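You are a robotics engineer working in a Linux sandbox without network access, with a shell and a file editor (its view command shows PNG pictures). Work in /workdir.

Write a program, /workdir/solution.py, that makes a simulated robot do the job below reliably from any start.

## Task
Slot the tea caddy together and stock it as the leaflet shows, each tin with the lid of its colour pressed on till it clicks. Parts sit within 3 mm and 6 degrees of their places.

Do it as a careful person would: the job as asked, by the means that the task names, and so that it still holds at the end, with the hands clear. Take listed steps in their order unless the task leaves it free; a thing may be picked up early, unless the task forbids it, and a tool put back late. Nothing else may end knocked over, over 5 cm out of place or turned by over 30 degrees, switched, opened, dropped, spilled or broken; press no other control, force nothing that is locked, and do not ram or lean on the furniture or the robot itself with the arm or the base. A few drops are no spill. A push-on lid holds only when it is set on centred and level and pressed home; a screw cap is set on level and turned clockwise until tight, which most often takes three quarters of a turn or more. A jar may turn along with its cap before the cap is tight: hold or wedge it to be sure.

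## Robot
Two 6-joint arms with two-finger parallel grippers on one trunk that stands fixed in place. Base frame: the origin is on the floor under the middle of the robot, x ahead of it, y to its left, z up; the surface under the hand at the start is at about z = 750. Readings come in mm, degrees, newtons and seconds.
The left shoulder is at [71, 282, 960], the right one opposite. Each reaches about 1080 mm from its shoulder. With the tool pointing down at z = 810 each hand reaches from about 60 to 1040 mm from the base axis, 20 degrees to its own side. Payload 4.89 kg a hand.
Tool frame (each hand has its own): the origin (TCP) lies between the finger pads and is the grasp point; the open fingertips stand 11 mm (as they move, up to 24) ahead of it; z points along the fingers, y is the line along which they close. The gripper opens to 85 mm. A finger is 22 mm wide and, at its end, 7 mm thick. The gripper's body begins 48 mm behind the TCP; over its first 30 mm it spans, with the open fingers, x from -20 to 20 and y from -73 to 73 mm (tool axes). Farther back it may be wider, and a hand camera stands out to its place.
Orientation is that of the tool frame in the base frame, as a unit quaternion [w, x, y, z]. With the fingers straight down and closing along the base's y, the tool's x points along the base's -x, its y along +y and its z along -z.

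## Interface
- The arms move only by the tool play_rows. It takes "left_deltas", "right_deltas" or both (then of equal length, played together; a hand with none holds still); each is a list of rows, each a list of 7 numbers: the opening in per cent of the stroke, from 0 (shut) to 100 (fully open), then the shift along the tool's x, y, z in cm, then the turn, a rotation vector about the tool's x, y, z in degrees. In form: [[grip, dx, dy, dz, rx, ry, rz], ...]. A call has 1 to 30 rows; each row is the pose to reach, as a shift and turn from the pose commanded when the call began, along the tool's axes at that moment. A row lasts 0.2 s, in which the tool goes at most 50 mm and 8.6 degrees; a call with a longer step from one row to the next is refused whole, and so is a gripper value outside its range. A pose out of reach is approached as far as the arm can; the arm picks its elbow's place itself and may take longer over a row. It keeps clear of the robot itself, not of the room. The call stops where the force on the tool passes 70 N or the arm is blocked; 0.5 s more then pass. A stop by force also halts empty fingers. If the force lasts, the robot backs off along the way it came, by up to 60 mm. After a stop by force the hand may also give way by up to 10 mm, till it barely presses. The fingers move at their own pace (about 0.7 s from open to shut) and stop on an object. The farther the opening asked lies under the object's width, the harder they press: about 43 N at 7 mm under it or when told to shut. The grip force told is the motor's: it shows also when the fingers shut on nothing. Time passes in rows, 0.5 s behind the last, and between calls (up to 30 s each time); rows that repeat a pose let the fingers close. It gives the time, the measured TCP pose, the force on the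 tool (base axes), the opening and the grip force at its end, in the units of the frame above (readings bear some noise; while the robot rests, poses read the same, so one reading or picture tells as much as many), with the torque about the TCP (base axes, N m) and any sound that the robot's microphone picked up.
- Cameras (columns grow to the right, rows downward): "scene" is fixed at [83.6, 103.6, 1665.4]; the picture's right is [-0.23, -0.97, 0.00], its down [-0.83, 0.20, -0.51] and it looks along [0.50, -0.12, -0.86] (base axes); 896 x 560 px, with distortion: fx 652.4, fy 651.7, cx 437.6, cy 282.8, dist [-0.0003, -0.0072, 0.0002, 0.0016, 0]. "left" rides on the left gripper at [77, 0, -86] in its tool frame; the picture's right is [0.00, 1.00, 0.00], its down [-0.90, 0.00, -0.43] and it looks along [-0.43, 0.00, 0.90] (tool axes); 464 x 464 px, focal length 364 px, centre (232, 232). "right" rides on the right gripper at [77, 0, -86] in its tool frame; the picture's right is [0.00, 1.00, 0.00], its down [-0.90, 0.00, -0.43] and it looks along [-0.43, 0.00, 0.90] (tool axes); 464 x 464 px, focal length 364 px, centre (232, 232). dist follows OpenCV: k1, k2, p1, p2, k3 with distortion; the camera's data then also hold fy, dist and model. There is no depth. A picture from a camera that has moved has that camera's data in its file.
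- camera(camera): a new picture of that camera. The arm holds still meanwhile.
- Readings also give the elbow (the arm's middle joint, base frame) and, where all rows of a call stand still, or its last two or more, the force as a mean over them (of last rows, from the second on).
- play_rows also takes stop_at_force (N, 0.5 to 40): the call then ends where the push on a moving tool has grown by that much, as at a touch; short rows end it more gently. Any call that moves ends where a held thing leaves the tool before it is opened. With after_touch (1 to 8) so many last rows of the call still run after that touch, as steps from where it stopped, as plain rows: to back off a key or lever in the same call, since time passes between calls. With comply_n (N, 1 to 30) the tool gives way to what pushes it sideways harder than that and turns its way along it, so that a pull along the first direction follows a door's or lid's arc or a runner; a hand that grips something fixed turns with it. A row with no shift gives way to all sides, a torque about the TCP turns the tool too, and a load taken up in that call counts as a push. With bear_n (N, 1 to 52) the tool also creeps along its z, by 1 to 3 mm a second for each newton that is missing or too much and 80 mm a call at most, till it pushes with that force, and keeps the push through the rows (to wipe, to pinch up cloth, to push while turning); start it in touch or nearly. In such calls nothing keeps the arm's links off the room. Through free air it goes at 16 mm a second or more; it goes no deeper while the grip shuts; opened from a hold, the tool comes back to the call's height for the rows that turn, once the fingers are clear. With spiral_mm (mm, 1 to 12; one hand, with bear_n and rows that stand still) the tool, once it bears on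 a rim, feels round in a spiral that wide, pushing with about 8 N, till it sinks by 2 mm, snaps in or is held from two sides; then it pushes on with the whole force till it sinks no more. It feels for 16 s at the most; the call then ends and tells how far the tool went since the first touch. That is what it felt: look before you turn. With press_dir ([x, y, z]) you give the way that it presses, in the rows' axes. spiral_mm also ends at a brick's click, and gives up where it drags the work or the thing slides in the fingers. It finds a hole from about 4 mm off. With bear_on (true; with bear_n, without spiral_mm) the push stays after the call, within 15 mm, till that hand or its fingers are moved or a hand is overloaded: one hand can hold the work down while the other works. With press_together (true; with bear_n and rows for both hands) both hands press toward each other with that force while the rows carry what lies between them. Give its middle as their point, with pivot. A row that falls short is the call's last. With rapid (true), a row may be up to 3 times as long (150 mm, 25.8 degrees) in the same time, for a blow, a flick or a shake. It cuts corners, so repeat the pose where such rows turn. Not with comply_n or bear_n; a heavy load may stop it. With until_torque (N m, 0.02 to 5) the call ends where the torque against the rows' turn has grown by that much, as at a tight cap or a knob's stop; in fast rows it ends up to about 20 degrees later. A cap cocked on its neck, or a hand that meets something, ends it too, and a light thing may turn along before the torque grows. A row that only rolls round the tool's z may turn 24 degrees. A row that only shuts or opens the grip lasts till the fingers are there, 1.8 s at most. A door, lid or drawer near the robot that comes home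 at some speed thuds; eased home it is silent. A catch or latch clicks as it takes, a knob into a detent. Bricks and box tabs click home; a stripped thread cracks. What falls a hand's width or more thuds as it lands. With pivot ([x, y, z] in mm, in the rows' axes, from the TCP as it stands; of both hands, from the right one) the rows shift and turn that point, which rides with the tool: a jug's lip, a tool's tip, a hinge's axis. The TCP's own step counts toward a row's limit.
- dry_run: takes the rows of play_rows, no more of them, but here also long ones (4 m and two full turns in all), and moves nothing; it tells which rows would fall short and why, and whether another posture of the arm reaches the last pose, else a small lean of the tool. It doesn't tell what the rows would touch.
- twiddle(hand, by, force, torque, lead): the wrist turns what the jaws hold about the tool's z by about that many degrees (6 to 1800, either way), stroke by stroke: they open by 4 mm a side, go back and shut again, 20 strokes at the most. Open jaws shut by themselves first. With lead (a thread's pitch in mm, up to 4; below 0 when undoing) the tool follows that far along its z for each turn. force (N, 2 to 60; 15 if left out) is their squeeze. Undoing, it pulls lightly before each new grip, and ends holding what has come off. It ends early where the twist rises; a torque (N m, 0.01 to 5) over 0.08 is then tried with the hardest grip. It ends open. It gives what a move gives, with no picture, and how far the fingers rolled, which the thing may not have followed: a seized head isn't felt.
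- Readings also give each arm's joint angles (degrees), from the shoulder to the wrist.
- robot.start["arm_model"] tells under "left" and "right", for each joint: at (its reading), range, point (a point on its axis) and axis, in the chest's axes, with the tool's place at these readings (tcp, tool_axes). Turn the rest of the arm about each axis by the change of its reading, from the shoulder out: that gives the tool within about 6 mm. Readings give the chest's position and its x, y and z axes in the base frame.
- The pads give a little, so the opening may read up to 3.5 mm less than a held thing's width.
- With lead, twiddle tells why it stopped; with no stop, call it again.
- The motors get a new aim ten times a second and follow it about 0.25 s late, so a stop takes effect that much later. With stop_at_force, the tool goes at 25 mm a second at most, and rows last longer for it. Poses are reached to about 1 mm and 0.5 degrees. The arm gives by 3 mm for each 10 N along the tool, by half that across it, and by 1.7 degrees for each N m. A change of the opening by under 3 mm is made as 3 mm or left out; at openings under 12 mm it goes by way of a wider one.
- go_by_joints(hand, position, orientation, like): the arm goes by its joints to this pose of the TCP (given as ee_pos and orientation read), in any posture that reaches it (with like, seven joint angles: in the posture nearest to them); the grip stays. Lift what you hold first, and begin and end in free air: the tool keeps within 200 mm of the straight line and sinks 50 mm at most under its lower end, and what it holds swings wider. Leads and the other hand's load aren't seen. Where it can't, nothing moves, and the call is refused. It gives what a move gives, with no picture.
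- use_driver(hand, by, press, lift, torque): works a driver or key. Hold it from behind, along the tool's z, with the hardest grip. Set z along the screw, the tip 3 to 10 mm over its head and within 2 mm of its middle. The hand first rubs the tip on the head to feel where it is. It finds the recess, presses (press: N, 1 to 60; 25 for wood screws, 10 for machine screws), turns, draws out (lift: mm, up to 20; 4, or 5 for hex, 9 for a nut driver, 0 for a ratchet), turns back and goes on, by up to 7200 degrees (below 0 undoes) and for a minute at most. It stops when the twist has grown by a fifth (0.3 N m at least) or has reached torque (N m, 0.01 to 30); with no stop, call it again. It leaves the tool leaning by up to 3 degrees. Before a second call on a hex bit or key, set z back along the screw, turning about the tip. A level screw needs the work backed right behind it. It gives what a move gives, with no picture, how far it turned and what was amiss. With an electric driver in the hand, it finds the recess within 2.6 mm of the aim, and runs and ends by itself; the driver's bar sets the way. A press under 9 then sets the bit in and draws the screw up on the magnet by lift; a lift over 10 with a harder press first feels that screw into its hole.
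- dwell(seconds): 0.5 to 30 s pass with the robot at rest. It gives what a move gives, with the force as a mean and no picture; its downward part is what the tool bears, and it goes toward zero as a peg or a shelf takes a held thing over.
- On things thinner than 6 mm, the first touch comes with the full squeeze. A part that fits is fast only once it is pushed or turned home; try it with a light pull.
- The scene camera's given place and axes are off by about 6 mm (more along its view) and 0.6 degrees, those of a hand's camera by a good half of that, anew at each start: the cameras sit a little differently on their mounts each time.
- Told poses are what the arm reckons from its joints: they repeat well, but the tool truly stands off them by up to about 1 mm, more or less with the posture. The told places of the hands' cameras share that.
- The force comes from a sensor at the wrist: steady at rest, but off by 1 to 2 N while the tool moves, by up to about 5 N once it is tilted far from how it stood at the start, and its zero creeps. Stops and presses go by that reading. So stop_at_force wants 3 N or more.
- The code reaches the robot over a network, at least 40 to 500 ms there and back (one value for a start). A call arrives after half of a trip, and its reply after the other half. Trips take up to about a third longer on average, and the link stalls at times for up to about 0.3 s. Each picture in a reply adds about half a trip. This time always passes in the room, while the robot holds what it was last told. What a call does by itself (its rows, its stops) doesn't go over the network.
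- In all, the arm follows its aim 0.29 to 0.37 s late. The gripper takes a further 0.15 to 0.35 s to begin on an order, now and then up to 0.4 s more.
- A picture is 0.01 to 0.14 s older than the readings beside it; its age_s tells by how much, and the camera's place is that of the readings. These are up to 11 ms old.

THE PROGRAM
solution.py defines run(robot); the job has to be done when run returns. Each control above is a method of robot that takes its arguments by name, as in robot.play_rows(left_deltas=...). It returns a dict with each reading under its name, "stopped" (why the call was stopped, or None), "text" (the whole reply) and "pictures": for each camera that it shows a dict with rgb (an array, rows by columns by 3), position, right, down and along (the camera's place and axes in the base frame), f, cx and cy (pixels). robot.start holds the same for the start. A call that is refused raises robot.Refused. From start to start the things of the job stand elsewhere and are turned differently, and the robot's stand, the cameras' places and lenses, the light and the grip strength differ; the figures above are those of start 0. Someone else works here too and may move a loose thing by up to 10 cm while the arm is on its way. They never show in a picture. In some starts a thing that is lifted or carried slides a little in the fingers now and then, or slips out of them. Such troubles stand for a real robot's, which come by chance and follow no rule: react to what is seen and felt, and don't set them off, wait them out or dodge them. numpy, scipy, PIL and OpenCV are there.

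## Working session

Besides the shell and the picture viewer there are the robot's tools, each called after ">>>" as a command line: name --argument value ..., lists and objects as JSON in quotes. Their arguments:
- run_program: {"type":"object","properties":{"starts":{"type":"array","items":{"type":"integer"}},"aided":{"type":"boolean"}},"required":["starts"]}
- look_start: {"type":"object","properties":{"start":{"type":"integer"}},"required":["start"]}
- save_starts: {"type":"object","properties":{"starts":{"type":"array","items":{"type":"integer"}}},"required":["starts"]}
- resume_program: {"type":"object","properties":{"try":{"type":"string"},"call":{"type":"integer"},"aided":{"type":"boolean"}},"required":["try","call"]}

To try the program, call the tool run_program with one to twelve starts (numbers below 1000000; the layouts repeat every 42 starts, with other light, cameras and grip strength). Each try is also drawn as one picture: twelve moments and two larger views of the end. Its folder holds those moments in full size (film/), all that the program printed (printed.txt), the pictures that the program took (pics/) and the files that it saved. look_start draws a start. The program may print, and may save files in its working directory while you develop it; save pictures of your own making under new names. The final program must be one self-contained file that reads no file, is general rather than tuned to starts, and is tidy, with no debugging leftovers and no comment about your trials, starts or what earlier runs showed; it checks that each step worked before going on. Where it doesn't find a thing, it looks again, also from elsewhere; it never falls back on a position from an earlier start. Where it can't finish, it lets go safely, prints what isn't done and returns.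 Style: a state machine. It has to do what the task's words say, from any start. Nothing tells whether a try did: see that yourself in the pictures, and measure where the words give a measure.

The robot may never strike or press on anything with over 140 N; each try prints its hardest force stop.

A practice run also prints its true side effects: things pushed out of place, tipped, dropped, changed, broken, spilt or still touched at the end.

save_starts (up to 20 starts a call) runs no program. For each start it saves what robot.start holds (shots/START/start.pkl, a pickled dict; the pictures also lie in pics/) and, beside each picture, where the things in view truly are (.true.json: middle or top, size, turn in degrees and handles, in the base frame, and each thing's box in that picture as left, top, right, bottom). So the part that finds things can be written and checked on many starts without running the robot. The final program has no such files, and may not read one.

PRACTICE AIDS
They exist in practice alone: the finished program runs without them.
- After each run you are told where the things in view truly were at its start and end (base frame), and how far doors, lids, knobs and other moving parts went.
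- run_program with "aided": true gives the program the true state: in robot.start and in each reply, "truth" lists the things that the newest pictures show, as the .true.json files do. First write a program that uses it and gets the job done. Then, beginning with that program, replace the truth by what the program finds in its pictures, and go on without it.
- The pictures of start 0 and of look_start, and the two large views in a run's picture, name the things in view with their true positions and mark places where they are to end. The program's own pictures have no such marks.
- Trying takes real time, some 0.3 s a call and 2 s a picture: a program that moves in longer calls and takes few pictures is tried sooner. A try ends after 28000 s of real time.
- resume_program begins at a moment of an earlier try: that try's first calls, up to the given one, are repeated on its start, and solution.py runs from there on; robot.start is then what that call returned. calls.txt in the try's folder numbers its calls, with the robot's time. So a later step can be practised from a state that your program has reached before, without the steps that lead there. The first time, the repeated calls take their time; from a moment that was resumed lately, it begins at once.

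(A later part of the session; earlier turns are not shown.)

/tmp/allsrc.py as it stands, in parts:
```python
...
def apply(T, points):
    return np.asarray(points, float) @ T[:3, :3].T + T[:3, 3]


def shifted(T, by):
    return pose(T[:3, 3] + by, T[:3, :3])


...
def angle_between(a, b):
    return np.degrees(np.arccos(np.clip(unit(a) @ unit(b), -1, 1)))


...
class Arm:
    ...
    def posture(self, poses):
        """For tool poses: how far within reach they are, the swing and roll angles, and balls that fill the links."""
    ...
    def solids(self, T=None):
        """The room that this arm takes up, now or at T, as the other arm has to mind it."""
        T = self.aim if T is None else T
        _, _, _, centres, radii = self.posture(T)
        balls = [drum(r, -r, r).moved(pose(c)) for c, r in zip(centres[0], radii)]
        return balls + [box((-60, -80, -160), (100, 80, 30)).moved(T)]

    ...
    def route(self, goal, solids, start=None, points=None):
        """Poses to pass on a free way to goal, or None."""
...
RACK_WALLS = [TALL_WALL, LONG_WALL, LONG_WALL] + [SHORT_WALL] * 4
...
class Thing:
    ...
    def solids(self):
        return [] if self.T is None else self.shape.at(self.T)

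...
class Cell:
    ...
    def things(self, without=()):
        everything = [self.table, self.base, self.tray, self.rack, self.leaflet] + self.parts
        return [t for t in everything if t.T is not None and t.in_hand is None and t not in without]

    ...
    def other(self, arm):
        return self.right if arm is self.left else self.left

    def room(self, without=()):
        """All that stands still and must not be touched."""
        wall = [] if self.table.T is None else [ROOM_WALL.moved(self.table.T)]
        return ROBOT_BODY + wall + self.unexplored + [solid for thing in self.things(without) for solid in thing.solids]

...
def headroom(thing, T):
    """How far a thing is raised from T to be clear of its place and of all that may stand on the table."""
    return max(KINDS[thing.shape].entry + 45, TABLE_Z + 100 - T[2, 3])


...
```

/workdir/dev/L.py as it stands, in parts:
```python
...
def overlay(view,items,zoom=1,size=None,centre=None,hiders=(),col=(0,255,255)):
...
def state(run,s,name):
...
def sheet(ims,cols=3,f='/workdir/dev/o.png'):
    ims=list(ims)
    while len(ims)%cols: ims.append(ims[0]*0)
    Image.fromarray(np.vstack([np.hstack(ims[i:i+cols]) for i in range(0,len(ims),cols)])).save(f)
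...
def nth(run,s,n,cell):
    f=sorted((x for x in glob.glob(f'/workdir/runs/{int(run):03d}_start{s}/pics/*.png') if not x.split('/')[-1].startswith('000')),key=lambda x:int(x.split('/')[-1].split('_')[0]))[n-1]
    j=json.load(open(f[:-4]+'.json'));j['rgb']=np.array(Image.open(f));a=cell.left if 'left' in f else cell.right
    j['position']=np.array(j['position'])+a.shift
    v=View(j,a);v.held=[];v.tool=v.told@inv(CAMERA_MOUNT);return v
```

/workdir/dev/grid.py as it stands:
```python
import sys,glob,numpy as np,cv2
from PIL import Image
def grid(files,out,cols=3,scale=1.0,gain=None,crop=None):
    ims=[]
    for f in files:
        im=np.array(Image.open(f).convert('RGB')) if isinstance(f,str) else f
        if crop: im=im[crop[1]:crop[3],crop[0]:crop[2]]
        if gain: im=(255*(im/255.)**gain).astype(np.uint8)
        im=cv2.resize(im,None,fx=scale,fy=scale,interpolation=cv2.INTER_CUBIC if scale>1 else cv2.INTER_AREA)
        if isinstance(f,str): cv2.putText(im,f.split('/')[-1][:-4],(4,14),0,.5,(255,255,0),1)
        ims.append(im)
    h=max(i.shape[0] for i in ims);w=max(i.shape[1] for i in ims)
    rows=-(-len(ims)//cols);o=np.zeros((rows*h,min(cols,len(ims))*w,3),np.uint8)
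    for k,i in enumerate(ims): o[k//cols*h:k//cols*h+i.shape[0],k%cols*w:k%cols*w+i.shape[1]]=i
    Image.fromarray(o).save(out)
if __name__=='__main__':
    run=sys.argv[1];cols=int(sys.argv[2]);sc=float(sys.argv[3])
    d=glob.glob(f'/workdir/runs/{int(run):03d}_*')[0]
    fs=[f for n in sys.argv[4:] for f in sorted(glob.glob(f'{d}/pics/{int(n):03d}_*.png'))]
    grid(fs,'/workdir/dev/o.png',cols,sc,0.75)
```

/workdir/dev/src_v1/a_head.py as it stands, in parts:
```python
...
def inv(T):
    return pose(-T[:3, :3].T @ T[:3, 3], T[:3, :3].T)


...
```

>>> run_program --starts '[193,194,195,196,197,198,199,210,211,212,213,214]'

```text
start 193: the program ran to its end; ended at 1324 s after 573 calls; force stops 0; side effects: none; picture: runs/041_start193/film.png
truly, at the start (base frame, mm): caddy base middle [491.0, -47.0, 760.0], turned -43.0 degrees; short wall middle [643.0, 120.0, 785.0], turned 45.0 degrees; short wall middle [668.0, 96.0, 785.0], turned 45.0 degrees; short wall middle [692.0, 72.0, 785.0], turned 45.0 degrees; short wall middle [716.0, 48.0, 785.0], turned 45.0 degrees; long wall middle [619.0, 144.0, 780.0], turned 45.0 degrees; long wall middle [595.0, 168.0, 780.0], turned 45.0 degrees; tall wall middle [571.0, 192.0, 810.0], turned 45.0 degrees; green tea tin middle [725.0, -209.0, 793.0], turned -45.0 degrees; red tea tin middle [832.0, 44.0, 787.0], turned -26.0 degrees; yellow tea tin middle [589.0, -332.0, 791.0], turned -91.0 degrees; white pot middle [871.0, -57.0, 794.0], turned 28.0 degrees; white name clip middle [709.0, -281.0, 766.0], turned -74.0 degrees; brown pot middle [951.0, -183.0, 794.0], turned -6.0 degrees; brown name clip middle [459.0, -216.0, 760.0], turned 46.0 degrees; blue pot middle [842.0,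 -196.0, 800.0], turned 29.0 degrees
truly, at the end (base frame, mm): caddy base middle [490.0, -47.0, 760.0], turned -43.0 degrees; short wall middle [564.0, -118.0, 787.0], turned 47.0 degrees; short wall middle [515.0, -71.0, 787.0], turned 47.0 degrees; short wall middle [465.0, -24.0, 787.0], turned 47.0 degrees; short wall middle [416.0, 23.0, 787.0], turned 46.0 degrees; long wall middle [443.0, -97.0, 792.0], turned -43.0 degrees; long wall middle [490.0, -48.0, 792.0], turned 136.0 degrees; tall wall middle [536.0, 2.0, 822.0], turned -44.0 degrees; green tea tin middle [465.0, 23.0, 807.0], turned 60.0 degrees; red tea tin middle [513.0, -23.0, 807.0], turned -9.0 degrees; yellow tea tin middle [564.0, -70.0, 807.0], turned -75.0 degrees; white pot middle [417.0, -25.0, 814.0], turned 22.0 degrees; white name clip middle [394.0, -51.0, 807.0], turned -43.0 degrees; brown pot middle [467.0, -74.0, 814.0], turned 85.0 degrees; brown name clip middle [443.0, -97.0, 807.0], turned 137.0 degrees; blue pot middle [516.0, -119.0, 814.0], turned -14.0 degrees
The caddy is put together and stocked.
573 calls recover@469 survey@472 survey@493

start 194: the program ran to its end; ended at 1498 s after 613 calls; force stops 0; side effects: none; picture: runs/041_start194/film.png
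truly, at the start (base frame, mm): caddy base middle [514.0, 161.0, 760.0], turned -42.0 degrees; short wall middle [714.0, 332.0, 785.0], turned 45.0 degrees; short wall middle [738.0, 308.0, 785.0], turned 45.0 degrees; short wall middle [762.0, 284.0, 785.0], turned 45.0 degrees; short wall middle [786.0, 260.0, 785.0], turned 45.0 degrees; long wall middle [690.0, 356.0, 780.0], turned 45.0 degrees; long wall middle [666.0, 380.0, 780.0], turned 45.0 degrees; tall wall middle [642.0, 404.0, 810.0], turned 45.0 degrees; green tea tin middle [795.0, 4.0, 793.0], turned -45.0 degrees; red tea tin middle [893.0, -79.0, 793.0], turned 138.0 degrees; yellow tea tin middle [860.0, -146.0, 790.0], turned 136.0 degrees; white pot middle [986.0, 8.0, 798.0], turned 171.0 degrees; white name clip middle [784.0, -213.0, 764.0], turned -67.0 degrees; brown pot middle [907.0, 266.0, 794.0], turned -149.0 degrees; brown name clip middle [721.0, -199.0, 755.0], turned 172.0 degrees; blue pot middle [796.0, 124.0, 800.0], turned -45.0 degrees
truly, at the end (base frame, mm): caddy base middle [514.0, 161.0, 760.0], turned -42.0 degrees; short wall middle [590.0, 93.0, 787.0], turned 48.0 degrees; short wall middle [540.0, 139.0, 787.0], turned 48.0 degrees; short wall middle [489.0, 184.0, 787.0], turned 48.0 degrees; short wall middle [439.0, 230.0, 787.0], turned 48.0 degrees; long wall middle [469.0, 111.0, 792.0], turned -42.0 degrees; long wall middle [515.0, 161.0, 792.0], turned -42.0 degrees; tall wall middle [560.0, 212.0, 822.0], turned -42.0 degrees; green tea tin middle [487.0, 232.0, 807.0], turned -42.0 degrees; red tea tin middle [538.0, 186.0, 807.0], turned -99.0 degrees; yellow tea tin middle [589.0, 141.0, 807.0], turned -57.0 degrees; white pot middle [441.0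, 182.0, 814.0], turned -138.0 degrees; white name clip middle [419.0, 155.0, 807.0], turned -42.0 degrees; brown pot middle [492.0, 136.0, 814.0], turned -161.0 degrees; brown name clip middle [469.0, 111.0, 807.0], turned -42.0 degrees; blue pot middle [543.0, 91.0, 814.0], turned -44.0 degrees
The caddy is put together and stocked.
613 calls recover@325 recover@372 survey@375 replan@401 survey@436 recover@495 survey@516

start 195: the program ran to its end; ended at 1531 s after 624 calls; force stops 0; side effects: caddy tin1 on the floor; picture: runs/041_start195/film.png
truly, at the start (base frame, mm): caddy base middle [500.0, 136.0, 760.0], turned -49.0 degrees; short wall middle [679.0, 297.0, 785.0], turned 45.0 degrees; short wall middle [703.0, 273.0, 785.0], turned 45.0 degrees; short wall middle [727.0, 249.0, 785.0], turned 45.0 degrees; short wall middle [751.0, 225.0, 785.0], turned 45.0 degrees; long wall middle [655.0, 321.0, 780.0], turned 45.0 degrees; long wall middle [631.0, 345.0, 780.0], turned 45.0 degrees; tall wall middle [607.0, 369.0, 810.0], turned 45.0 degrees; green tea tin middle [760.0, -32.0, 793.0], turned -45.0 degrees; red tea tin middle [872.0, -163.0, 787.0], turned -114.0 degrees; yellow tea tin middle [700.0, 28.0, 793.0], turned -45.0 degrees; white pot middle [942.0, 122.0, 794.0], turned 47.0 degrees; white name clip middle [945.0, -94.0, 760.0], turned 173.0 degrees; brown pot middle [890.0, 181.0, 794.0], turned -109.0 degrees; brown name clip middle [781.0, 163.0, 760.0], turned 159.0 degrees; blue pot middle [861.0, -25.0, 800.0], turned -65.0 degrees
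truly, at the end (base frame, mm): caddy base middle [500.0, 135.0, 760.0], turned -49.0 degrees; short wall middle [522.0, 109.0, 787.0], turned 41.0 degrees; short wall middle [478.0, 161.0, 787.0], turned 41.0 degrees; short wall middle [433.0, 212.0, 787.0], turned 41.0 degrees; short wall middle [567.0, 58.0, 787.0], turned -139.0 degrees; long wall middle [449.0, 90.0, 792.0], turned 131.0 degrees; long wall middle [500.0, 135.0, 792.0], turned 131.0 degrees; tall wall middle [551.0, 180.0, 822.0], turned 131.0 degrees; green tea tin middle [481.0, 209.0, 807.0], turned -49.0 degrees; yellow tea tin middle [700.0, 28.0, 793.0], turned -45.0 degrees; white pot middle [942.0, 122.0, 794.0], turned 47.0 degrees; white name clip middle [404.0, 142.0, 807.0], turned 131.0 degrees; brown pot middle [890.0, 181.0, 794.0], turned -109.0 degrees; brown name clip middle [449.0, 91.0, 807.0], turned 131.0 degrees; blue pot middle [794.0, 354.0, 794.0], turned -65.0 degrees; blue name clip middle [493.0, 40.0, 807.0], turned -49.0 degrees
Not done: red tin, yellow tin, green lid, red lid, yellow lid, white pot, brown pot, blue pot (the red tin is not to be found).
624 calls survey@42 survey@101 replan@337 survey@443 survey@450 survey@468 survey@493 survey@510 survey@536 survey@555 survey@581 survey@598

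start 196: the program ran to its end; ended at 941 s after 289 calls; force stops 0; side effects: caddy long0 on the floor; picture: runs/041_start196/film.png
truly, at the start (base frame, mm): caddy base middle [474.0, -50.0, 760.0], turned -45.0 degrees; short wall middle [643.0, 120.0, 785.0], turned 45.0 degrees; short wall middle [668.0, 96.0, 785.0], turned 45.0 degrees; short wall middle [692.0, 72.0, 785.0], turned 45.0 degrees; short wall middle [716.0, 48.0, 785.0], turned 45.0 degrees; long wall middle [619.0, 144.0, 780.0], turned 45.0 degrees; long wall middle [595.0, 168.0, 780.0], turned 45.0 degrees; tall wall middle [571.0, 192.0, 810.0], turned 45.0 degrees; green tea tin middle [716.0, -206.0, 793.0], turned -48.0 degrees; red tea tin middle [840.0, -304.0, 787.0], turned -103.0 degrees; yellow tea tin middle [769.0, -113.0, 793.0], turned -67.0 degrees; white pot middle [824.0, 24.0, 794.0], turned -153.0 degrees; white name clip middle [583.0, -335.0, 764.0], turned -147.0 degrees; brown pot middle [843.0, -169.0, 800.0], turned 40.0 degrees; brown name clip middle [527.0, -281.0, 755.0], turned -90.0 degrees; blue pot middle [749.0, -25.0, 797.0], turned 65.0 degrees
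truly, at the end (base frame, mm): caddy base middle [473.0, -50.0, 760.0], turned -45.0 degrees; short wall middle [545.0, -123.0, 787.0], turned 45.0 degrees; short wall middle [498.0, -74.0, 787.0], turned 45.0 degrees; short wall middle [449.0, -27.0, 787.0], turned 45.0 degrees; short wall middle [401.0, 22.0, 787.0], turned 45.0 degrees; long wall middle [255.0, 189.0, 28.0], turned 3.0 degrees; long wall middle [595.0, 168.0, 780.0], turned 45.0 degrees; tall wall middle [575.0, 189.0, 810.0], turned 45.0 degrees; green tea tin middle [716.0, -206.0, 793.0], turned -48.0 degrees; red tea tin middle [840.0, -304.0, 787.0], turned -103.0 degrees; yellow tea tin middle [769.0, -113.0, 793.0], turned -67.0 degrees; white pot middle [824.0, 24.0, 794.0], turned -153.0 degrees; white name clip middle [583.0, -335.0, 764.0], turned -147.0 degrees; brown pot middle [843.0, -169.0, 800.0], turned 40.0 degrees; brown name clip middle [527.0, -281.0, 755.0], turned -90.0 degrees; blue pot middle [749.0, -25.0, 797.0], turned 65.0 degrees
Not done: long wall, long wall, tall wall, white name clip, brown name clip, blue name clip, green tin, red tin, yellow tin, green lid, red lid, yellow lid, white pot, brown pot, blue pot (the tall wall is not to be found).
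289 calls survey@143 survey@156 survey@179 survey@209 survey@226 survey@256

start 197: the program ran to its end; ended at 1298 s after 552 calls; force stops 0; side effects: none; picture: runs/041_start197/film.png
truly, at the start (base frame, mm): caddy base middle [510.0, -8.0, 760.0], turned -41.0 degrees; short wall middle [683.0, 164.0, 785.0], turned 43.0 degrees; short wall middle [706.0, 138.0, 785.0], turned 43.0 degrees; short wall middle [729.0, 113.0, 785.0], turned 43.0 degrees; short wall middle [752.0, 88.0, 785.0], turned 43.0 degrees; long wall middle [660.0, 189.0, 780.0], turned 43.0 degrees; long wall middle [637.0, 214.0, 780.0], turned 43.0 degrees; tall wall middle [614.0, 239.0, 810.0], turned 43.0 degrees; green tea tin middle [745.0, -169.0, 793.0], turned -45.0 degrees; red tea tin middle [770.0, -408.0, 787.0], turned 82.0 degrees; yellow tea tin middle [924.0, 4.0, 787.0], turned 94.0 degrees; white pot middle [815.0, 34.0, 794.0], turned -175.0 degrees; white name clip middle [690.0, -375.0, 760.0], turned 131.0 degrees; brown pot middle [965.0, -94.0, 794.0], turned 77.0 degrees; brown name clip middle [581.0, -214.0, 770.0], turned -45.0 degrees; blue pot middle [842.0, -181.0, 800.0], turned -8.0 degrees
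truly, at the end (base frame, mm): caddy base middle [510.0, -8.0, 760.0], turned -41.0 degrees; short wall middle [587.0, -74.0, 787.0], turned 49.0 degrees; short wall middle [536.0, -29.0, 787.0], turned 49.0 degrees; short wall middle [485.0, 15.0, 787.0], turned 49.0 degrees; short wall middle [434.0, 60.0, 787.0], turned 49.0 degrees; long wall middle [465.0, -58.0, 792.0], turned -41.0 degrees; long wall middle [510.0, -7.0, 792.0], turned -41.0 degrees; tall wall middle [555.0, 45.0, 823.0], turned -41.0 degrees; green tea tin middle [482.0, 64.0, 807.0], turned -11.0 degrees; red tea tin middle [534.0, 19.0, 807.0], turned -164.0 degrees; yellow tea tin middle [584.0, -27.0, 807.0], turned -127.0 degrees; white pot middle [438.0, 12.0, 814.0], turned 174.0 degrees; white name clip middle [414.0, -14.0, 807.0], turned 139.0 degrees; brown pot middle [488.0, -34.0, 814.0], turned -175.0 degrees; brown name clip middle [465.0, -58.0, 807.0], turned -41.0 degrees; blue pot middle [539.0, -78.0, 814.0], turned 116.0 degrees
The caddy is put together and stocked.
552 calls survey@110 recover@224 survey@242 press@460 press@487

start 198: the program ran to its end; ended at 924 s after 453 calls; force stops 0; side effects: none; picture: runs/041_start198/film.png
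truly, at the start (base frame, mm): caddy base middle [445.0, 92.0, 760.0], turned -49.0 degrees; short wall middle [637.0, 258.0, 785.0], turned 40.0 degrees; short wall middle [659.0, 232.0, 785.0], turned 40.0 degrees; short wall middle [681.0, 206.0, 785.0], turned 40.0 degrees; short wall middle [703.0, 180.0, 785.0], turned 40.0 degrees; long wall middle [614.0, 284.0, 780.0], turned 40.0 degrees; long wall middle [592.0, 310.0, 780.0], turned 40.0 degrees; tall wall middle [570.0, 336.0, 810.0], turned 40.0 degrees; green tea tin middle [725.0, -67.0, 793.0], turned -45.0 degrees; red tea tin middle [929.0, 66.0, 787.0], turned -130.0 degrees; yellow tea tin middle [536.0, -148.0, 790.0], turned -55.0 degrees; white pot middle [585.0, -55.0, 800.0], turned 125.0 degrees; white name clip middle [754.0, -143.0, 766.0], turned -116.0 degrees; brown pot middle [836.0, 167.0, 794.0], turned 60.0 degrees; brown name clip middle [602.0, -214.0, 760.0], turned -97.0 degrees; blue pot middle [760.0, 85.0, 798.0], turned -148.0 degrees
truly, at the end (base frame, mm): caddy base middle [446.0, 93.0, 760.0], turned -49.0 degrees; short wall middle [513.0, 16.0, 787.0], turned 41.0 degrees; short wall middle [468.0, 67.0, 787.0], turned 41.0 degrees; short wall middle [424.0, 119.0, 787.0], turned 41.0 degrees; short wall middle [379.0, 170.0, 787.0], turned 41.0 degrees; long wall middle [395.0, 48.0, 792.0], turned -49.0 degrees; long wall middle [446.0, 93.0, 792.0], turned -49.0 degrees; tall wall middle [497.0, 138.0, 822.0], turned -49.0 degrees; green tea tin middle [427.0, 167.0, 807.0], turned -49.0 degrees; red tea tin middle [472.0, 115.0, 807.0], turned -92.0 degrees; yellow tea tin middle [518.0, 63.0, 807.0], turned -74.0 degrees; white pot middle [376.0, 121.0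, 814.0], turned 159.0 degrees; white name clip middle [350.0, 100.0, 807.0], turned -49.0 degrees; brown pot middle [421.0, 70.0, 814.0], turned -124.0 degrees; brown name clip middle [395.0, 48.0, 807.0], turned -49.0 degrees; blue pot middle [466.0, 19.0, 814.0], turned -106.0 degrees
The caddy is put together and stocked.
453 calls survey@369 survey@405

start 199: the program ran to its end; ended at 1367 s after 614 calls; force stops 0; side effects: none; picture: runs/041_start199/film.png
truly, at the start (base frame, mm): caddy base middle [439.0, 135.0, 760.0], turned -41.0 degrees; short wall middle [608.0, 296.0, 785.0], turned 40.0 degrees; short wall middle [629.0, 269.0, 785.0], turned 40.0 degrees; short wall middle [651.0, 243.0, 785.0], turned 40.0 degrees; short wall middle [673.0, 217.0, 785.0], turned 40.0 degrees; long wall middle [586.0, 322.0, 780.0], turned 40.0 degrees; long wall middle [564.0, 348.0, 780.0], turned 40.0 degrees; tall wall middle [542.0, 374.0, 810.0], turned 40.0 degrees; green tea tin middle [689.0, -32.0, 793.0], turned -45.0 degrees; red tea tin middle [888.0, 136.0, 787.0], turned 63.0 degrees; yellow tea tin middle [762.0, 195.0, 787.0], turned -46.0 degrees; white pot middle [750.0, -100.0, 800.0], turned 143.0 degrees; white name clip middle [693.0, -233.0, 764.0], turned -65.0 degrees; brown pot middle [682.0, 84.0, 800.0], turned -79.0 degrees; brown name clip middle [649.0, -256.0, 760.0], turned -47.0 degrees; blue pot middle [803.0, -47.0, 800.0], turned -158.0 degrees
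truly, at the end (base frame, mm): caddy base middle [439.0, 135.0, 760.0], turned -41.0 degrees; short wall middle [517.0, 69.0, 787.0], turned 49.0 degrees; short wall middle [465.0, 113.0, 787.0], turned 49.0 degrees; short wall middle [414.0, 157.0, 787.0], turned 49.0 degrees; short wall middle [362.0, 202.0, 787.0], turned 49.0 degrees; long wall middle [396.0, 84.0, 792.0], turned -41.0 degrees; long wall middle [440.0, 135.0, 792.0], turned -41.0 degrees; tall wall middle [484.0, 187.0, 822.0], turned -41.0 degrees; green tea tin middle [411.0, 204.0, 807.0], turned -41.0 degrees; red tea tin middle [462.0, 161.0, 807.0], turned 67.0 degrees; yellow tea tin middle [513.0, 116.0, 807.0], turned -43.0 degrees; white pot middle [366.0, 153.0, 814.0], turned 118.0 degrees; white name clip middle [344.0, 128.0, 807.0], turned -41.0 degrees; brown pot middle [417.0, 109.0, 814.0], turned -44.0 degrees; brown name clip middle [396.0, 83.0, 807.0], turned -41.0 degrees; blue pot middle [469.0, 65.0, 814.0], turned -109.0 degrees
The caddy is put together and stocked.
614 calls survey@40 survey@168 survey@257 survey@314

start 210: the program ran to its end; ended at 1268 s after 522 calls; force stops 0; side effects: none; picture: runs/041_start210/film.png
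truly, at the start (base frame, mm): caddy base middle [447.0, 103.0, 760.0], turned -50.0 degrees; short wall middle [643.0, 262.0, 785.0], turned 45.0 degrees; short wall middle [668.0, 238.0, 785.0], turned 45.0 degrees; short wall middle [692.0, 214.0, 785.0], turned 45.0 degrees; short wall middle [716.0, 189.0, 785.0], turned 45.0 degrees; long wall middle [619.0, 286.0, 780.0], turned 45.0 degrees; long wall middle [595.0, 310.0, 780.0], turned 45.0 degrees; tall wall middle [571.0, 334.0, 810.0], turned 45.0 degrees; green tea tin middle [714.0, -70.0, 793.0], turned -44.0 degrees; red tea tin middle [828.0, -173.0, 790.0], turned -58.0 degrees; yellow tea tin middle [653.0, -11.0, 793.0], turned -44.0 degrees; white pot middle [901.0, 123.0, 794.0], turned 40.0 degrees; white name clip middle [572.0, -199.0, 755.0], turned -84.0 degrees; brown pot middle [725.0, -303.0, 794.0], turned -48.0 degrees; brown name clip middle [870.0, -28.0, 764.0], turned 27.0 degrees; blue pot middle [649.0, -141.0, 800.0], turned 117.0 degrees
truly, at the end (base frame, mm): caddy base middle [446.0, 102.0, 760.0], turned -50.0 degrees; short wall middle [512.0, 24.0, 787.0], turned 40.0 degrees; short wall middle [425.0, 128.0, 787.0], turned 40.0 degrees; short wall middle [381.0, 181.0, 787.0], turned 40.0 degrees; short wall middle [468.0, 76.0, 787.0], turned -140.0 degrees; long wall middle [394.0, 58.0, 792.0], turned 130.0 degrees; long wall middle [447.0, 102.0, 792.0], turned 130.0 degrees; tall wall middle [499.0, 146.0, 822.0], turned 130.0 degrees; green tea tin middle [430.0, 176.0, 807.0], turned -48.0 degrees; red tea tin middle [473.0, 123.0, 807.0], turned 28.0 degrees; yellow tea tin middle [517.0, 71.0, 807.0], turned -79.0 degrees; white pot middle [377.0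, 133.0, 814.0], turned 34.0 degrees; white name clip middle [351.0, 111.0, 807.0], turned -50.0 degrees; brown pot middle [420.0, 80.0, 814.0], turned 67.0 degrees; brown name clip middle [394.0, 59.0, 807.0], turned -50.0 degrees; blue pot middle [464.0, 27.0, 814.0], turned 127.0 degrees
The caddy is put together and stocked.
522 calls survey@65 recover@347

start 211: the program ran to its end; ended at 1404 s after 550 calls; force stops 0; side effects: none; picture: runs/041_start211/film.png
truly, at the start (base frame, mm): caddy base middle [518.0, 65.0, 760.0], turned -44.0 degrees; short wall middle [677.0, 228.0, 785.0], turned 48.0 degrees; short wall middle [702.0, 205.0, 785.0], turned 48.0 degrees; short wall middle [728.0, 183.0, 785.0], turned 48.0 degrees; short wall middle [753.0, 160.0, 785.0], turned 48.0 degrees; long wall middle [652.0, 251.0, 780.0], turned 48.0 degrees; long wall middle [627.0, 274.0, 780.0], turned 48.0 degrees; tall wall middle [601.0, 296.0, 810.0], turned 48.0 degrees; green tea tin middle [760.0, -103.0, 793.0], turned -45.0 degrees; red tea tin middle [678.0, -25.0, 793.0], turned 115.0 degrees; yellow tea tin middle [843.0, -38.0, 793.0], turned -132.0 degrees; white pot middle [869.0, 69.0, 794.0], turned -163.0 degrees; white name clip middle [796.0, 3.0, 766.0], turned 22.0 degrees; brown pot middle [983.0, 18.0, 794.0], turned 120.0 degrees; brown name clip middle [771.0, -270.0, 766.0], turned 114.0 degrees; blue pot middle [915.0, -197.0, 794.0], turned 19.0 degrees
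truly, at the end (base frame, mm): caddy base middle [518.0, 64.0, 760.0], turned -44.0 degrees; short wall middle [542.0, 40.0, 787.0], turned 46.0 degrees; short wall middle [591.0, -7.0, 787.0], turned -134.0 degrees; short wall middle [493.0, 88.0, 787.0], turned 46.0 degrees; short wall middle [445.0, 135.0, 787.0], turned 46.0 degrees; long wall middle [471.0, 15.0, 792.0], turned 136.0 degrees; long wall middle [518.0, 64.0, 792.0], turned 136.0 degrees; tall wall middle [565.0, 112.0, 822.0], turned 136.0 degrees; green tea tin middle [493.0, 135.0, 807.0], turned -58.0 degrees; red tea tin middle [542.0, 88.0, 807.0], turned 101.0 degrees; yellow tea tin middle [591.0, 41.0, 807.0], turned -87.0 degrees; white pot middle [446.0, 87.0, 814.0], turned -170.0 degrees; white name clip middle [422.0, 62.0, 807.0], turned -44.0 degrees; brown pot middle [495.0, 38.0, 814.0], turned -165.0 degrees; brown name clip middle [470.0, 16.0, 807.0], turned 136.0 degrees; blue pot middle [544.0, -9.0, 814.0], turned 140.0 degrees
The caddy is put together and stocked.
550 calls survey@102 survey@249 survey@468

start 212: the program ran to its end; ended at 619 s after 215 calls; force stops 0; side effects: none; picture: runs/041_start212/film.png
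truly, at the start (base frame, mm): caddy base middle [448.0, 216.0, 760.0], turned -45.0 degrees; short wall middle [608.0, 368.0, 785.0], turned 45.0 degrees; short wall middle [632.0, 344.0, 785.0], turned 45.0 degrees; short wall middle [656.0, 320.0, 785.0], turned 45.0 degrees; short wall middle [680.0, 296.0, 785.0], turned 45.0 degrees; long wall middle [584.0, 392.0, 780.0], turned 45.0 degrees; long wall middle [560.0, 416.0, 780.0], turned 45.0 degrees; tall wall middle [536.0, 440.0, 810.0], turned 45.0 degrees; green tea tin middle [689.0, 39.0, 793.0], turned -45.0 degrees; red tea tin middle [797.0, 25.0, 793.0], turned 161.0 degrees; yellow tea tin middle [900.0, 226.0, 787.0], turned 110.0 degrees; white pot middle [707.0, -191.0, 794.0], turned 109.0 degrees; white name clip middle [556.0, -35.0, 766.0], turned 158.0 degrees; brown pot middle [721.0, 128.0, 800.0], turned 120.0 degrees; brown name clip middle [572.0, -116.0, 760.0], turned 140.0 degrees; blue pot middle [694.0, -64.0, 800.0], turned 48.0 degrees
truly, at the end (base frame, mm): caddy base middle [448.0, 215.0, 760.0], turned -45.0 degrees; short wall middle [521.0, 144.0, 787.0], turned 45.0 degrees; short wall middle [472.0, 191.0, 787.0], turned 45.0 degrees; short wall middle [423.0, 239.0, 787.0], turned 45.0 degrees; short wall middle [375.0, 287.0, 787.0], turned 45.0 degrees; long wall middle [569.0, 399.0, 783.0], turned 45.0 degrees; long wall middle [559.0, 417.0, 780.0], turned 45.0 degrees; tall wall middle [657.0, 320.0, 810.0], turned 45.0 degrees; green tea tin middle [689.0, 39.0, 793.0], turned -45.0 degrees; red tea tin middle [797.0, 25.0, 793.0], turned 161.0 degrees; yellow tea tin middle [900.0, 226.0, 787.0], turned 110.0 degrees; white pot middle [707.0, -191.0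, 794.0], turned 109.0 degrees; white name clip middle [556.0, -35.0, 766.0], turned 158.0 degrees; brown pot middle [721.0, 128.0, 800.0], turned 120.0 degrees; brown name clip middle [572.0, -116.0, 760.0], turned 140.0 degrees; blue pot middle [694.0, -64.0, 800.0], turned 48.0 degrees
Not done: long wall, long wall, tall wall, white name clip, brown name clip, blue name clip, green tin, red tin, yellow tin, green lid, red lid, yellow lid, white pot, brown pot, blue pot (the long wall is not to be found).
215 calls survey@166

start 213: the program ran to its end; ended at 1483 s after 620 calls; force stops 0; side effects: none; picture: runs/041_start213/film.png
truly, at the start (base frame, mm): caddy base middle [480.0, 70.0, 760.0], turned -37.0 degrees; short wall middle [679.0, 226.0, 785.0], turned 45.0 degrees; short wall middle [703.0, 202.0, 785.0], turned 45.0 degrees; short wall middle [727.0, 178.0, 785.0], turned 45.0 degrees; short wall middle [751.0, 154.0, 785.0], turned 45.0 degrees; long wall middle [655.0, 250.0, 780.0], turned 45.0 degrees; long wall middle [631.0, 274.0, 780.0], turned 45.0 degrees; tall wall middle [607.0, 298.0, 810.0], turned 45.0 degrees; green tea tin middle [752.0, -93.0, 793.0], turned -47.0 degrees; red tea tin middle [803.0, -292.0, 787.0], turned 27.0 degrees; yellow tea tin middle [912.0, -192.0, 787.0], turned -140.0 degrees; white pot middle [617.0, -72.0, 800.0], turned -133.0 degrees; white name clip middle [638.0, -250.0, 758.0], turned -10.0 degrees; brown pot middle [816.0, 92.0, 794.0], turned -70.0 degrees; brown name clip middle [715.0, -26.0, 766.0], turned -33.0 degrees; blue pot middle [776.0, -17.0, 800.0], turned 44.0 degrees
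truly, at the end (base frame, mm): caddy base middle [481.0, 70.0, 760.0], turned -37.0 degrees; short wall middle [563.0, 8.0, 787.0], turned 53.0 degrees; short wall middle [508.0, 49.0, 787.0], turned 53.0 degrees; short wall middle [454.0, 90.0, 787.0], turned 53.0 degrees; short wall middle [399.0, 131.0, 787.0], turned 53.0 degrees; long wall middle [440.0, 15.0, 792.0], turned -37.0 degrees; long wall middle [481.0, 69.0, 792.0], turned 143.0 degrees; tall wall middle [522.0, 124.0, 822.0], turned -37.0 degrees; green tea tin middle [447.0, 138.0, 807.0], turned -53.0 degrees; red tea tin middle [502.0, 96.0, 807.0], turned 155.0 degrees; yellow tea tin middle [556.0, 57.0, 807.0], turned -167.0 degrees; white pot middle [407.0, 83.0, 814.0], turned -155.0 degrees; white name clip middle [386.0, 55.0, 807.0], turned 143.0 degrees; brown pot middle [460.0, 41.0, 814.0], turned -47.0 degrees; brown name clip middle [440.0, 15.0, 807.0], turned -37.0 degrees; blue pot middle [515.0, 1.0, 814.0], turned 37.0 degrees
The caddy is put together and stocked.
620 calls survey@105 survey@439

start 214: the program ran to its end; ended at 1576 s after 663 calls; force stops 0; side effects: none; picture: runs/041_start214/film.png
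truly, at the start (base frame, mm): caddy base middle [474.0, 92.0, 760.0], turned -45.0 degrees; short wall middle [643.0, 262.0, 785.0], turned 45.0 degrees; short wall middle [668.0, 238.0, 785.0], turned 45.0 degrees; short wall middle [692.0, 214.0, 785.0], turned 45.0 degrees; short wall middle [716.0, 189.0, 785.0], turned 45.0 degrees; long wall middle [619.0, 286.0, 780.0], turned 45.0 degrees; long wall middle [595.0, 310.0, 780.0], turned 45.0 degrees; tall wall middle [571.0, 334.0, 810.0], turned 45.0 degrees; green tea tin middle [725.0, -67.0, 793.0], turned -45.0 degrees; red tea tin middle [817.0, -9.0, 793.0], turned -33.0 degrees; yellow tea tin middle [660.0, 4.0, 793.0], turned 84.0 degrees; white pot middle [983.0, 40.0, 794.0], turned -34.0 degrees; white name clip middle [623.0, -238.0, 755.0], turned -169.0 degrees; brown pot middle [850.0, 147.0, 794.0], turned 139.0 degrees; brown name clip middle [590.0, 153.0, 760.0], turned -169.0 degrees; blue pot middle [725.0, 53.0, 800.0], turned -45.0 degrees
truly, at the end (base frame, mm): caddy base middle [474.0, 92.0, 760.0], turned -45.0 degrees; short wall middle [499.0, 68.0, 787.0], turned 45.0 degrees; short wall middle [547.0, 21.0, 787.0], turned -135.0 degrees; short wall middle [451.0, 116.0, 787.0], turned 45.0 degrees; short wall middle [403.0, 164.0, 787.0], turned 45.0 degrees; long wall middle [427.0, 44.0, 792.0], turned -45.0 degrees; long wall middle [476.0, 92.0, 792.0], turned -45.0 degrees; tall wall middle [523.0, 140.0, 822.0], turned -45.0 degrees; green tea tin middle [451.0, 165.0, 807.0], turned -46.0 degrees; red tea tin middle [499.0, 116.0, 807.0], turned -33.0 degrees; yellow tea tin middle [548.0, 68.0, 807.0], turned 84.0 degrees; white pot middle [403.0, 116.0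, 814.0], turned -18.0 degrees; white name clip middle [379.0, 92.0, 807.0], turned 135.0 degrees; brown pot middle [452.0, 68.0, 814.0], turned -135.0 degrees; brown name clip middle [428.0, 44.0, 807.0], turned -45.0 degrees; blue pot middle [499.0, 20.0, 814.0], turned -45.0 degrees
The caddy is put together and stocked.
663 calls survey@63 recover@119 survey@122 replan@177 survey@257 survey@283 survey@578 replan@633
```

```bash
cd /workdir; for s in 193 194 195 196 197 198 199 210 211 212 213 214; do echo "== $s"; grep -h "DROP\|slipped\|^recover" runs/041_start$s/log.txt | cut -c1-110; done; grep -A14 "DROP.*red tin" runs/041_start195/log.txt | cut -c1-140;  grep -B3 -A28 "DROP.*long wall" runs/041_start196/log.txt | cut -c1-140; grep -B3 -A40 "DROP.*long wall" runs/041_start212/log.txt | cut -c1-140
```

```text
== 193
DROP in lift short wall [0.7, 0.8, -2.4, 1.7, 4.5, 0.0]
recover white pot call 469 pic 117 t 1063 the white pot is no longer where it was
DROP in carry white pot 23 25
== 194
recover green tin call 325 pic 89 t 783 the green tin slipped out of the fingers
recover yellow tin call 372 pic 101 t 895 the yellow tin slipped out of the fingers
DROP in lift red lid [-1.4, -2.0, -2.1, 5.3, 2.3, 0.0]
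recover red lid call 495 pic 132 t 1216 the red lid slipped out of the fingers
== 195
DROP in lift short wall [0.1, -1.7, -13.6, -0.6, 0.4, 0.0]
DROP in lift short wall [2.1, 1.4, -10.3, 4.0, 1.9, 0.0]
DROP in carry red tin 25 34
== 196
DROP in carry long wall 15 25
== 197
DROP in carry short wall 2 6
recover tall wall call 224 pic 67 t 519 the tall wall is no longer where it was
DROP in lift tall wall [-2.9, 1.2, -20.5, -4.1, -0.4, 0.0]
DROP in carry red tin 17 17
== 198
DROP in carry brown pot 1 20
== 199
DROP in lift short wall [0.4, 0.9, -18.6, -3.9, 2.7, 0.0]
DROP in lift long wall [-2.6, -1.3, -3.6, -2.1, 5.3, 0.0]
DROP in lift tall wall [-1.9, 0.0, -22.4, -1.0, 2.5, 0.0]
== 210
DROP in carry short wall 6 13
DROP in lift short wall [0.9, -1.8, -14.2, -3.7, 0.6, 0.0]
DROP in carry tall wall 4 4
recover green tin call 347 pic 89 t 854 the green tin slipped out of the fingers
DROP in lift red tin [-2.4, -1.6, -7.7, -0.0, 0.1, 0.0]
== 211
DROP in carry short wall 2 6
DROP in lift tall wall [-1.8, -0.8, -22.3, 2.3, 1.4, 0.0]
DROP in lift white pot [1.2, -0.9, -7.6, 3.0, -1.5, 0.0]
== 212
DROP in lift short wall [-1.4, 1.2, -3.4, -3.2, 4.2, 0.0]
DROP in lift long wall [-2.9, 2.4, -9.1, 3.9, -2.1, 0.0]
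== 213
DROP in lift short wall [-1.2, 0.0, -13.9, -4.1, 3.4, 0.0]
DROP in carry short wall 1 8
DROP in lift long wall [2.5, 1.0, -7.1, -4.0, 3.3, 0.0]
DROP in lift yellow tin [-1.4, 1.5, -7.3, -5.5, -2.0, 0.0]
== 214
DROP in carry short wall 4 8
recover short wall call 119 pic 40 t 254 the short wall slipped out of the fingers
DROP in lift long wall [-1.3, 0.7, -8.6, 4.1, 1.4, 0.0]
DROP in lift brown pot [1.6, 1.8, -1.5, -4.1, -2.1, 0.0]
DROP in carry red tin 25 34
   heard 440 thud, thud
   heard 441 thud
survey red tin call 443 pic 121 t 1092 the red tin is not to be found
   find red tin 3 0.0 False
survey red tin call 450 pic 124 t 1109 the red tin is not to be found
   find red tin 11 0.0 False
survey red tin call 468 pic 132 t 1151 the red tin is not to be found
   find red tin 22 0.0 False
survey red tin call 493 pic 143 t 1212 the red tin is not to be found
   find red tin 8 0.17 ([-4.4, 318.0, 71.4], 158)
survey red tin call 510 pic 151 t 1247 the red tin is not to be found
   find red tin 19 0.0 False
survey red tin call 536 pic 162 t 1312 the red tin is not to be found
   find red tin 8 0.34 ([-13.0, 338.5, 25.7], 72)
   plan left final 8.7 lean 1 open 16.0
   fit_level 1 0.86 [1.0, 0.1]
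   fit long wall 2 0.96 [0.9, 0.7]
DROP in carry long wall 15 25
   heard 141 thud
survey long wall call 143 pic 43 t 295 the long wall is not to be found
   find long wall 3 0.6 ([122.4, 372.4, 47.8], 8)
   find long wall 4 0.6 ([122.4, 372.4, 47.8], 8)
   find long wall 5 0.52 ([122.6, 393.4, 46.0], 8)
   find long wall 6 0.52 ([122.6, 393.4, 46.0], 8)
survey long wall call 156 pic 49 t 371 the long wall is not to be found
   find long wall 14 0.51 ([124.1, 386.2, 67.0], 13)
   find long wall 15 0.51 ([124.1, 386.2, 67.0], 13)
   find long wall 16 0.51 ([123.1, 403.3, 43.3], 8)
   find long wall 17 0.52 ([299.4, 646.9, 57.1], 95)
survey long wall call 179 pic 60 t 523 the long wall is not to be found
   find long wall 28 0.61 ([114.7, 388.7, 67.8], 8)
   find long wall 29 0.55 ([132.0, 372.6, 50.4], 16)
   find long wall 30 0.55 ([132.0, 372.6, 50.4], 16)
   find long wall 31 0.42 ([125.8, 382.7, 58.1], 16)
survey long wall call 209 pic 74 t 701 the long wall is not to be found
   find long wall 8 0.12 ([539.4, 325.9, 63.2], 11)
survey long wall call 226 pic 82 t 761 the long wall is not to be found
   find long wall 19 0.72 ([106.3, 388.7, 67.9], 3)
sight long wall call 250 pic 93 t 815 
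   fit long wall 1 0.94 [0.2, 0.8]
sight tall wall call 252 pic 94 t 848 
   fit tall wall 1 0.43 [2.0, 1.4]
   fit tall wall 2 0.35 [4.8, 1.9]
survey tall wall call 256 pic 96 t 855 the tall wall is not to be found
   find tall wall 3 0.76 ([96.3, 389.3, 7.6], 7)
sight long wall call 262 pic 99 t 866 
   plan left final 7.9 lean 0 open 16.0
   fit_level 1 0.99 [0.8, 0.1]
   fit long wall 2 0.95 [0.5, 0.8]
DROP in lift long wall [-2.9, 2.4, -9.1, 3.9, -2.1, 0.0]
   feel 25 False -0.6 [0.3, 0.8, -0.2]
sight long wall call 154 pic 45 t 363 
   fit long wall 1 0.37 [8.8, 1.6]
   follow rack False [0.0, 0.0]
   relocate rack [0.6, 0.1]
   fit long wall 2 0.27 [9.1, 1.5]
survey long wall call 166 pic 50 t 388 the long wall is not to be found
   find long wall 3 0.84 ([168.3, 383.3, 20.5], 55)
sight long wall call 172 pic 53 t 404 
   fit long wall 1 0.89 [0.5, 0.2]
sight long wall call 174 pic 54 t 425 
   fit long wall 1 0.68 [4.6, 0.5]
   fit long wall 2 0.79 [4.1, 0.0]
sight tall wall call 179 pic 56 t 453 
   fit tall wall 1 0.89 [0.5, 0.2]
   plan left STOPOVER 4.6 lean 0 open 16.0
   fit_level 1 0.96 [1.3, 0.1]
   fit tall wall 2 0.91 [0.7, 0.3]
   fit_held [-0.0, -0.1, 0.1]
   feel 6 True 0.2 [-0.2, 0.2, 1.3]
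   follow rack True [0.9, 0.1]
   fit tall wall 1 0.88 [1.3, 0.2]
sight long wall call 196 pic 60 t 507 
   fit long wall 1 0.9 [0.2, 0.2]
sight long wall call 198 pic 61 t 511 
   fit long wall 1 0.97 [4.3, 6.2]
sight long wall call 200 pic 62 t 526 
   fit long wall 1 0.91 [0.6, 0.4]
sight long wall call 202 pic 63 t 538 
   fit long wall 1 0.95 [0.1, 0.3]
sight long wall call 204 pic 64 t 551 
   fit long wall 1 0.89 [0.2, 0.4]
sight long wall call 206 pic 65 t 562 
   fit long wall 1 0.94 [0.1, 0.2]
sight long wall call 208 pic 66 t 574 
   fit long wall 1 0.9 [0.2, 0.1]
sight long wall call 210 pic 67 t 587 
   fit long wall 1 0.96 [0.2, 0.3]
sight long wall call 212 pic 68 t 602 
   fit long wall 1 0.88 [0.2, 0.1]
```

```bash
cd /workdir/dev && cat > t1.py <<'E'
from L import *
for run,s,name in ((41,195,'43[0-9]_carry'),(41,196,'13[0-9]_carry')):
    j=state(run,s,name);c=j.cell;arm=j.arm;th=j.thing
    goal=shifted(j.destination, headroom(th, j.destination) * Z) @ inv(th.in_hand)
    way=arm.route(goal,c.room()+c.other(arm).solids())
    print(s,arm.hand,th.name,'shoulder',apply(inv(c.table.T),arm.shoulder))
    for T in [arm.aim]+way: print('   ',apply(inv(c.table.T),T[:3,3]),round(angle_between(T[:3,2],-Z)),arm.posture(T)[1:3])
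j=state(41,212,'198_choose');c=j.cell
for t in c.things():
    if t.shape in RACK_WALLS or t is c.rack: print(t.name,t is j.thing,(inv(c.rack.T)@t.T)[:3].T.ravel())
print(apply(inv(c.rack.T),c.base.middle),apply(inv(c.rack.T),c.leaflet.T[:3,3]))
ims=[]
for n in (51,53,54,60,61,62):
    v=nth(41,212,n,c);ims.append(overlay(v,[(t.shape,t.T) for t in c.parts if t.name=='long wall']))
sheet(ims)
E
python t1.py
```

```text
195 left red tin shoulder [-326.92   37.81  210.63]
    [650.11 193.72 172.17] 38 (array([-30.47]), array([12.3]))
    [650.11 193.72 172.17] 38 (array([-30.47]), array([12.3]))
    [185.19 -52.43 190.63] 38 (array([-49.54]), array([28.47]))
    [185.19 -52.43 190.63] 38 (array([-53.76]), array([131.34]))
    [195.08 170.49 180.31] 38 (array([-31.96]), array([106.22]))
    [195.08 170.49 180.31] 38 (array([-31.96]), array([106.22]))
196 left long wall shoulder [-424.07  189.2   210.43]
    [165.19 389.07 145.02] 1 (array([-13.56]), array([-121.42]))
    [165.19 389.07 150.43] 1 (array([-13.56]), array([-121.42]))
    [ 78.31 323.41 190.43] 1 (array([-14.8]), array([-120.17]))
    [ 78.31 323.41 190.43] 0 (array([-15.09]), array([-29.72]))
    [199.61  80.35 153.76] 0 (array([-42.66]), array([-2.15]))
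    [199.61  80.35 153.76] 0 (array([-42.66]), array([-2.15]))
rack False [ 1. -0. -0. -0.  1.  0.  0.  0.  1.  0.  0.  0.]
tall wall False [-0.   -1.    0.    1.   -0.    0.   -0.    0.    1.   67.56  0.95  8.39]
long wall False [ -0.     1.     0.    -1.    -0.    -0.    -0.    -0.     1.   -71.93   0.68   7.02]
long wall True [  0.    -1.     0.     0.57   0.     0.82  -0.82  -0.     0.57 -31.79  -5.19  20.66]
short wall False [  -0.01    1.      0.     -1.     -0.01   -0.     -0.     -0.      1.     95.81 -221.08   10.37]
short wall False [  -0.01    1.      0.     -1.     -0.01   -0.     -0.     -0.      1.     27.81 -221.56   10.31]
short wall False [  -0.01    1.      0.     -1.     -0.01   -0.     -0.     -0.      1.    -40.19 -222.05   10.25]
short wall False [  -0.01    1.      0.     -1.     -0.01   -0.     -0.     -0.      1.   -108.19 -222.54   10.19]
[  -6.19 -221.81   10.28] [136.02 176.15   0.  ]
```

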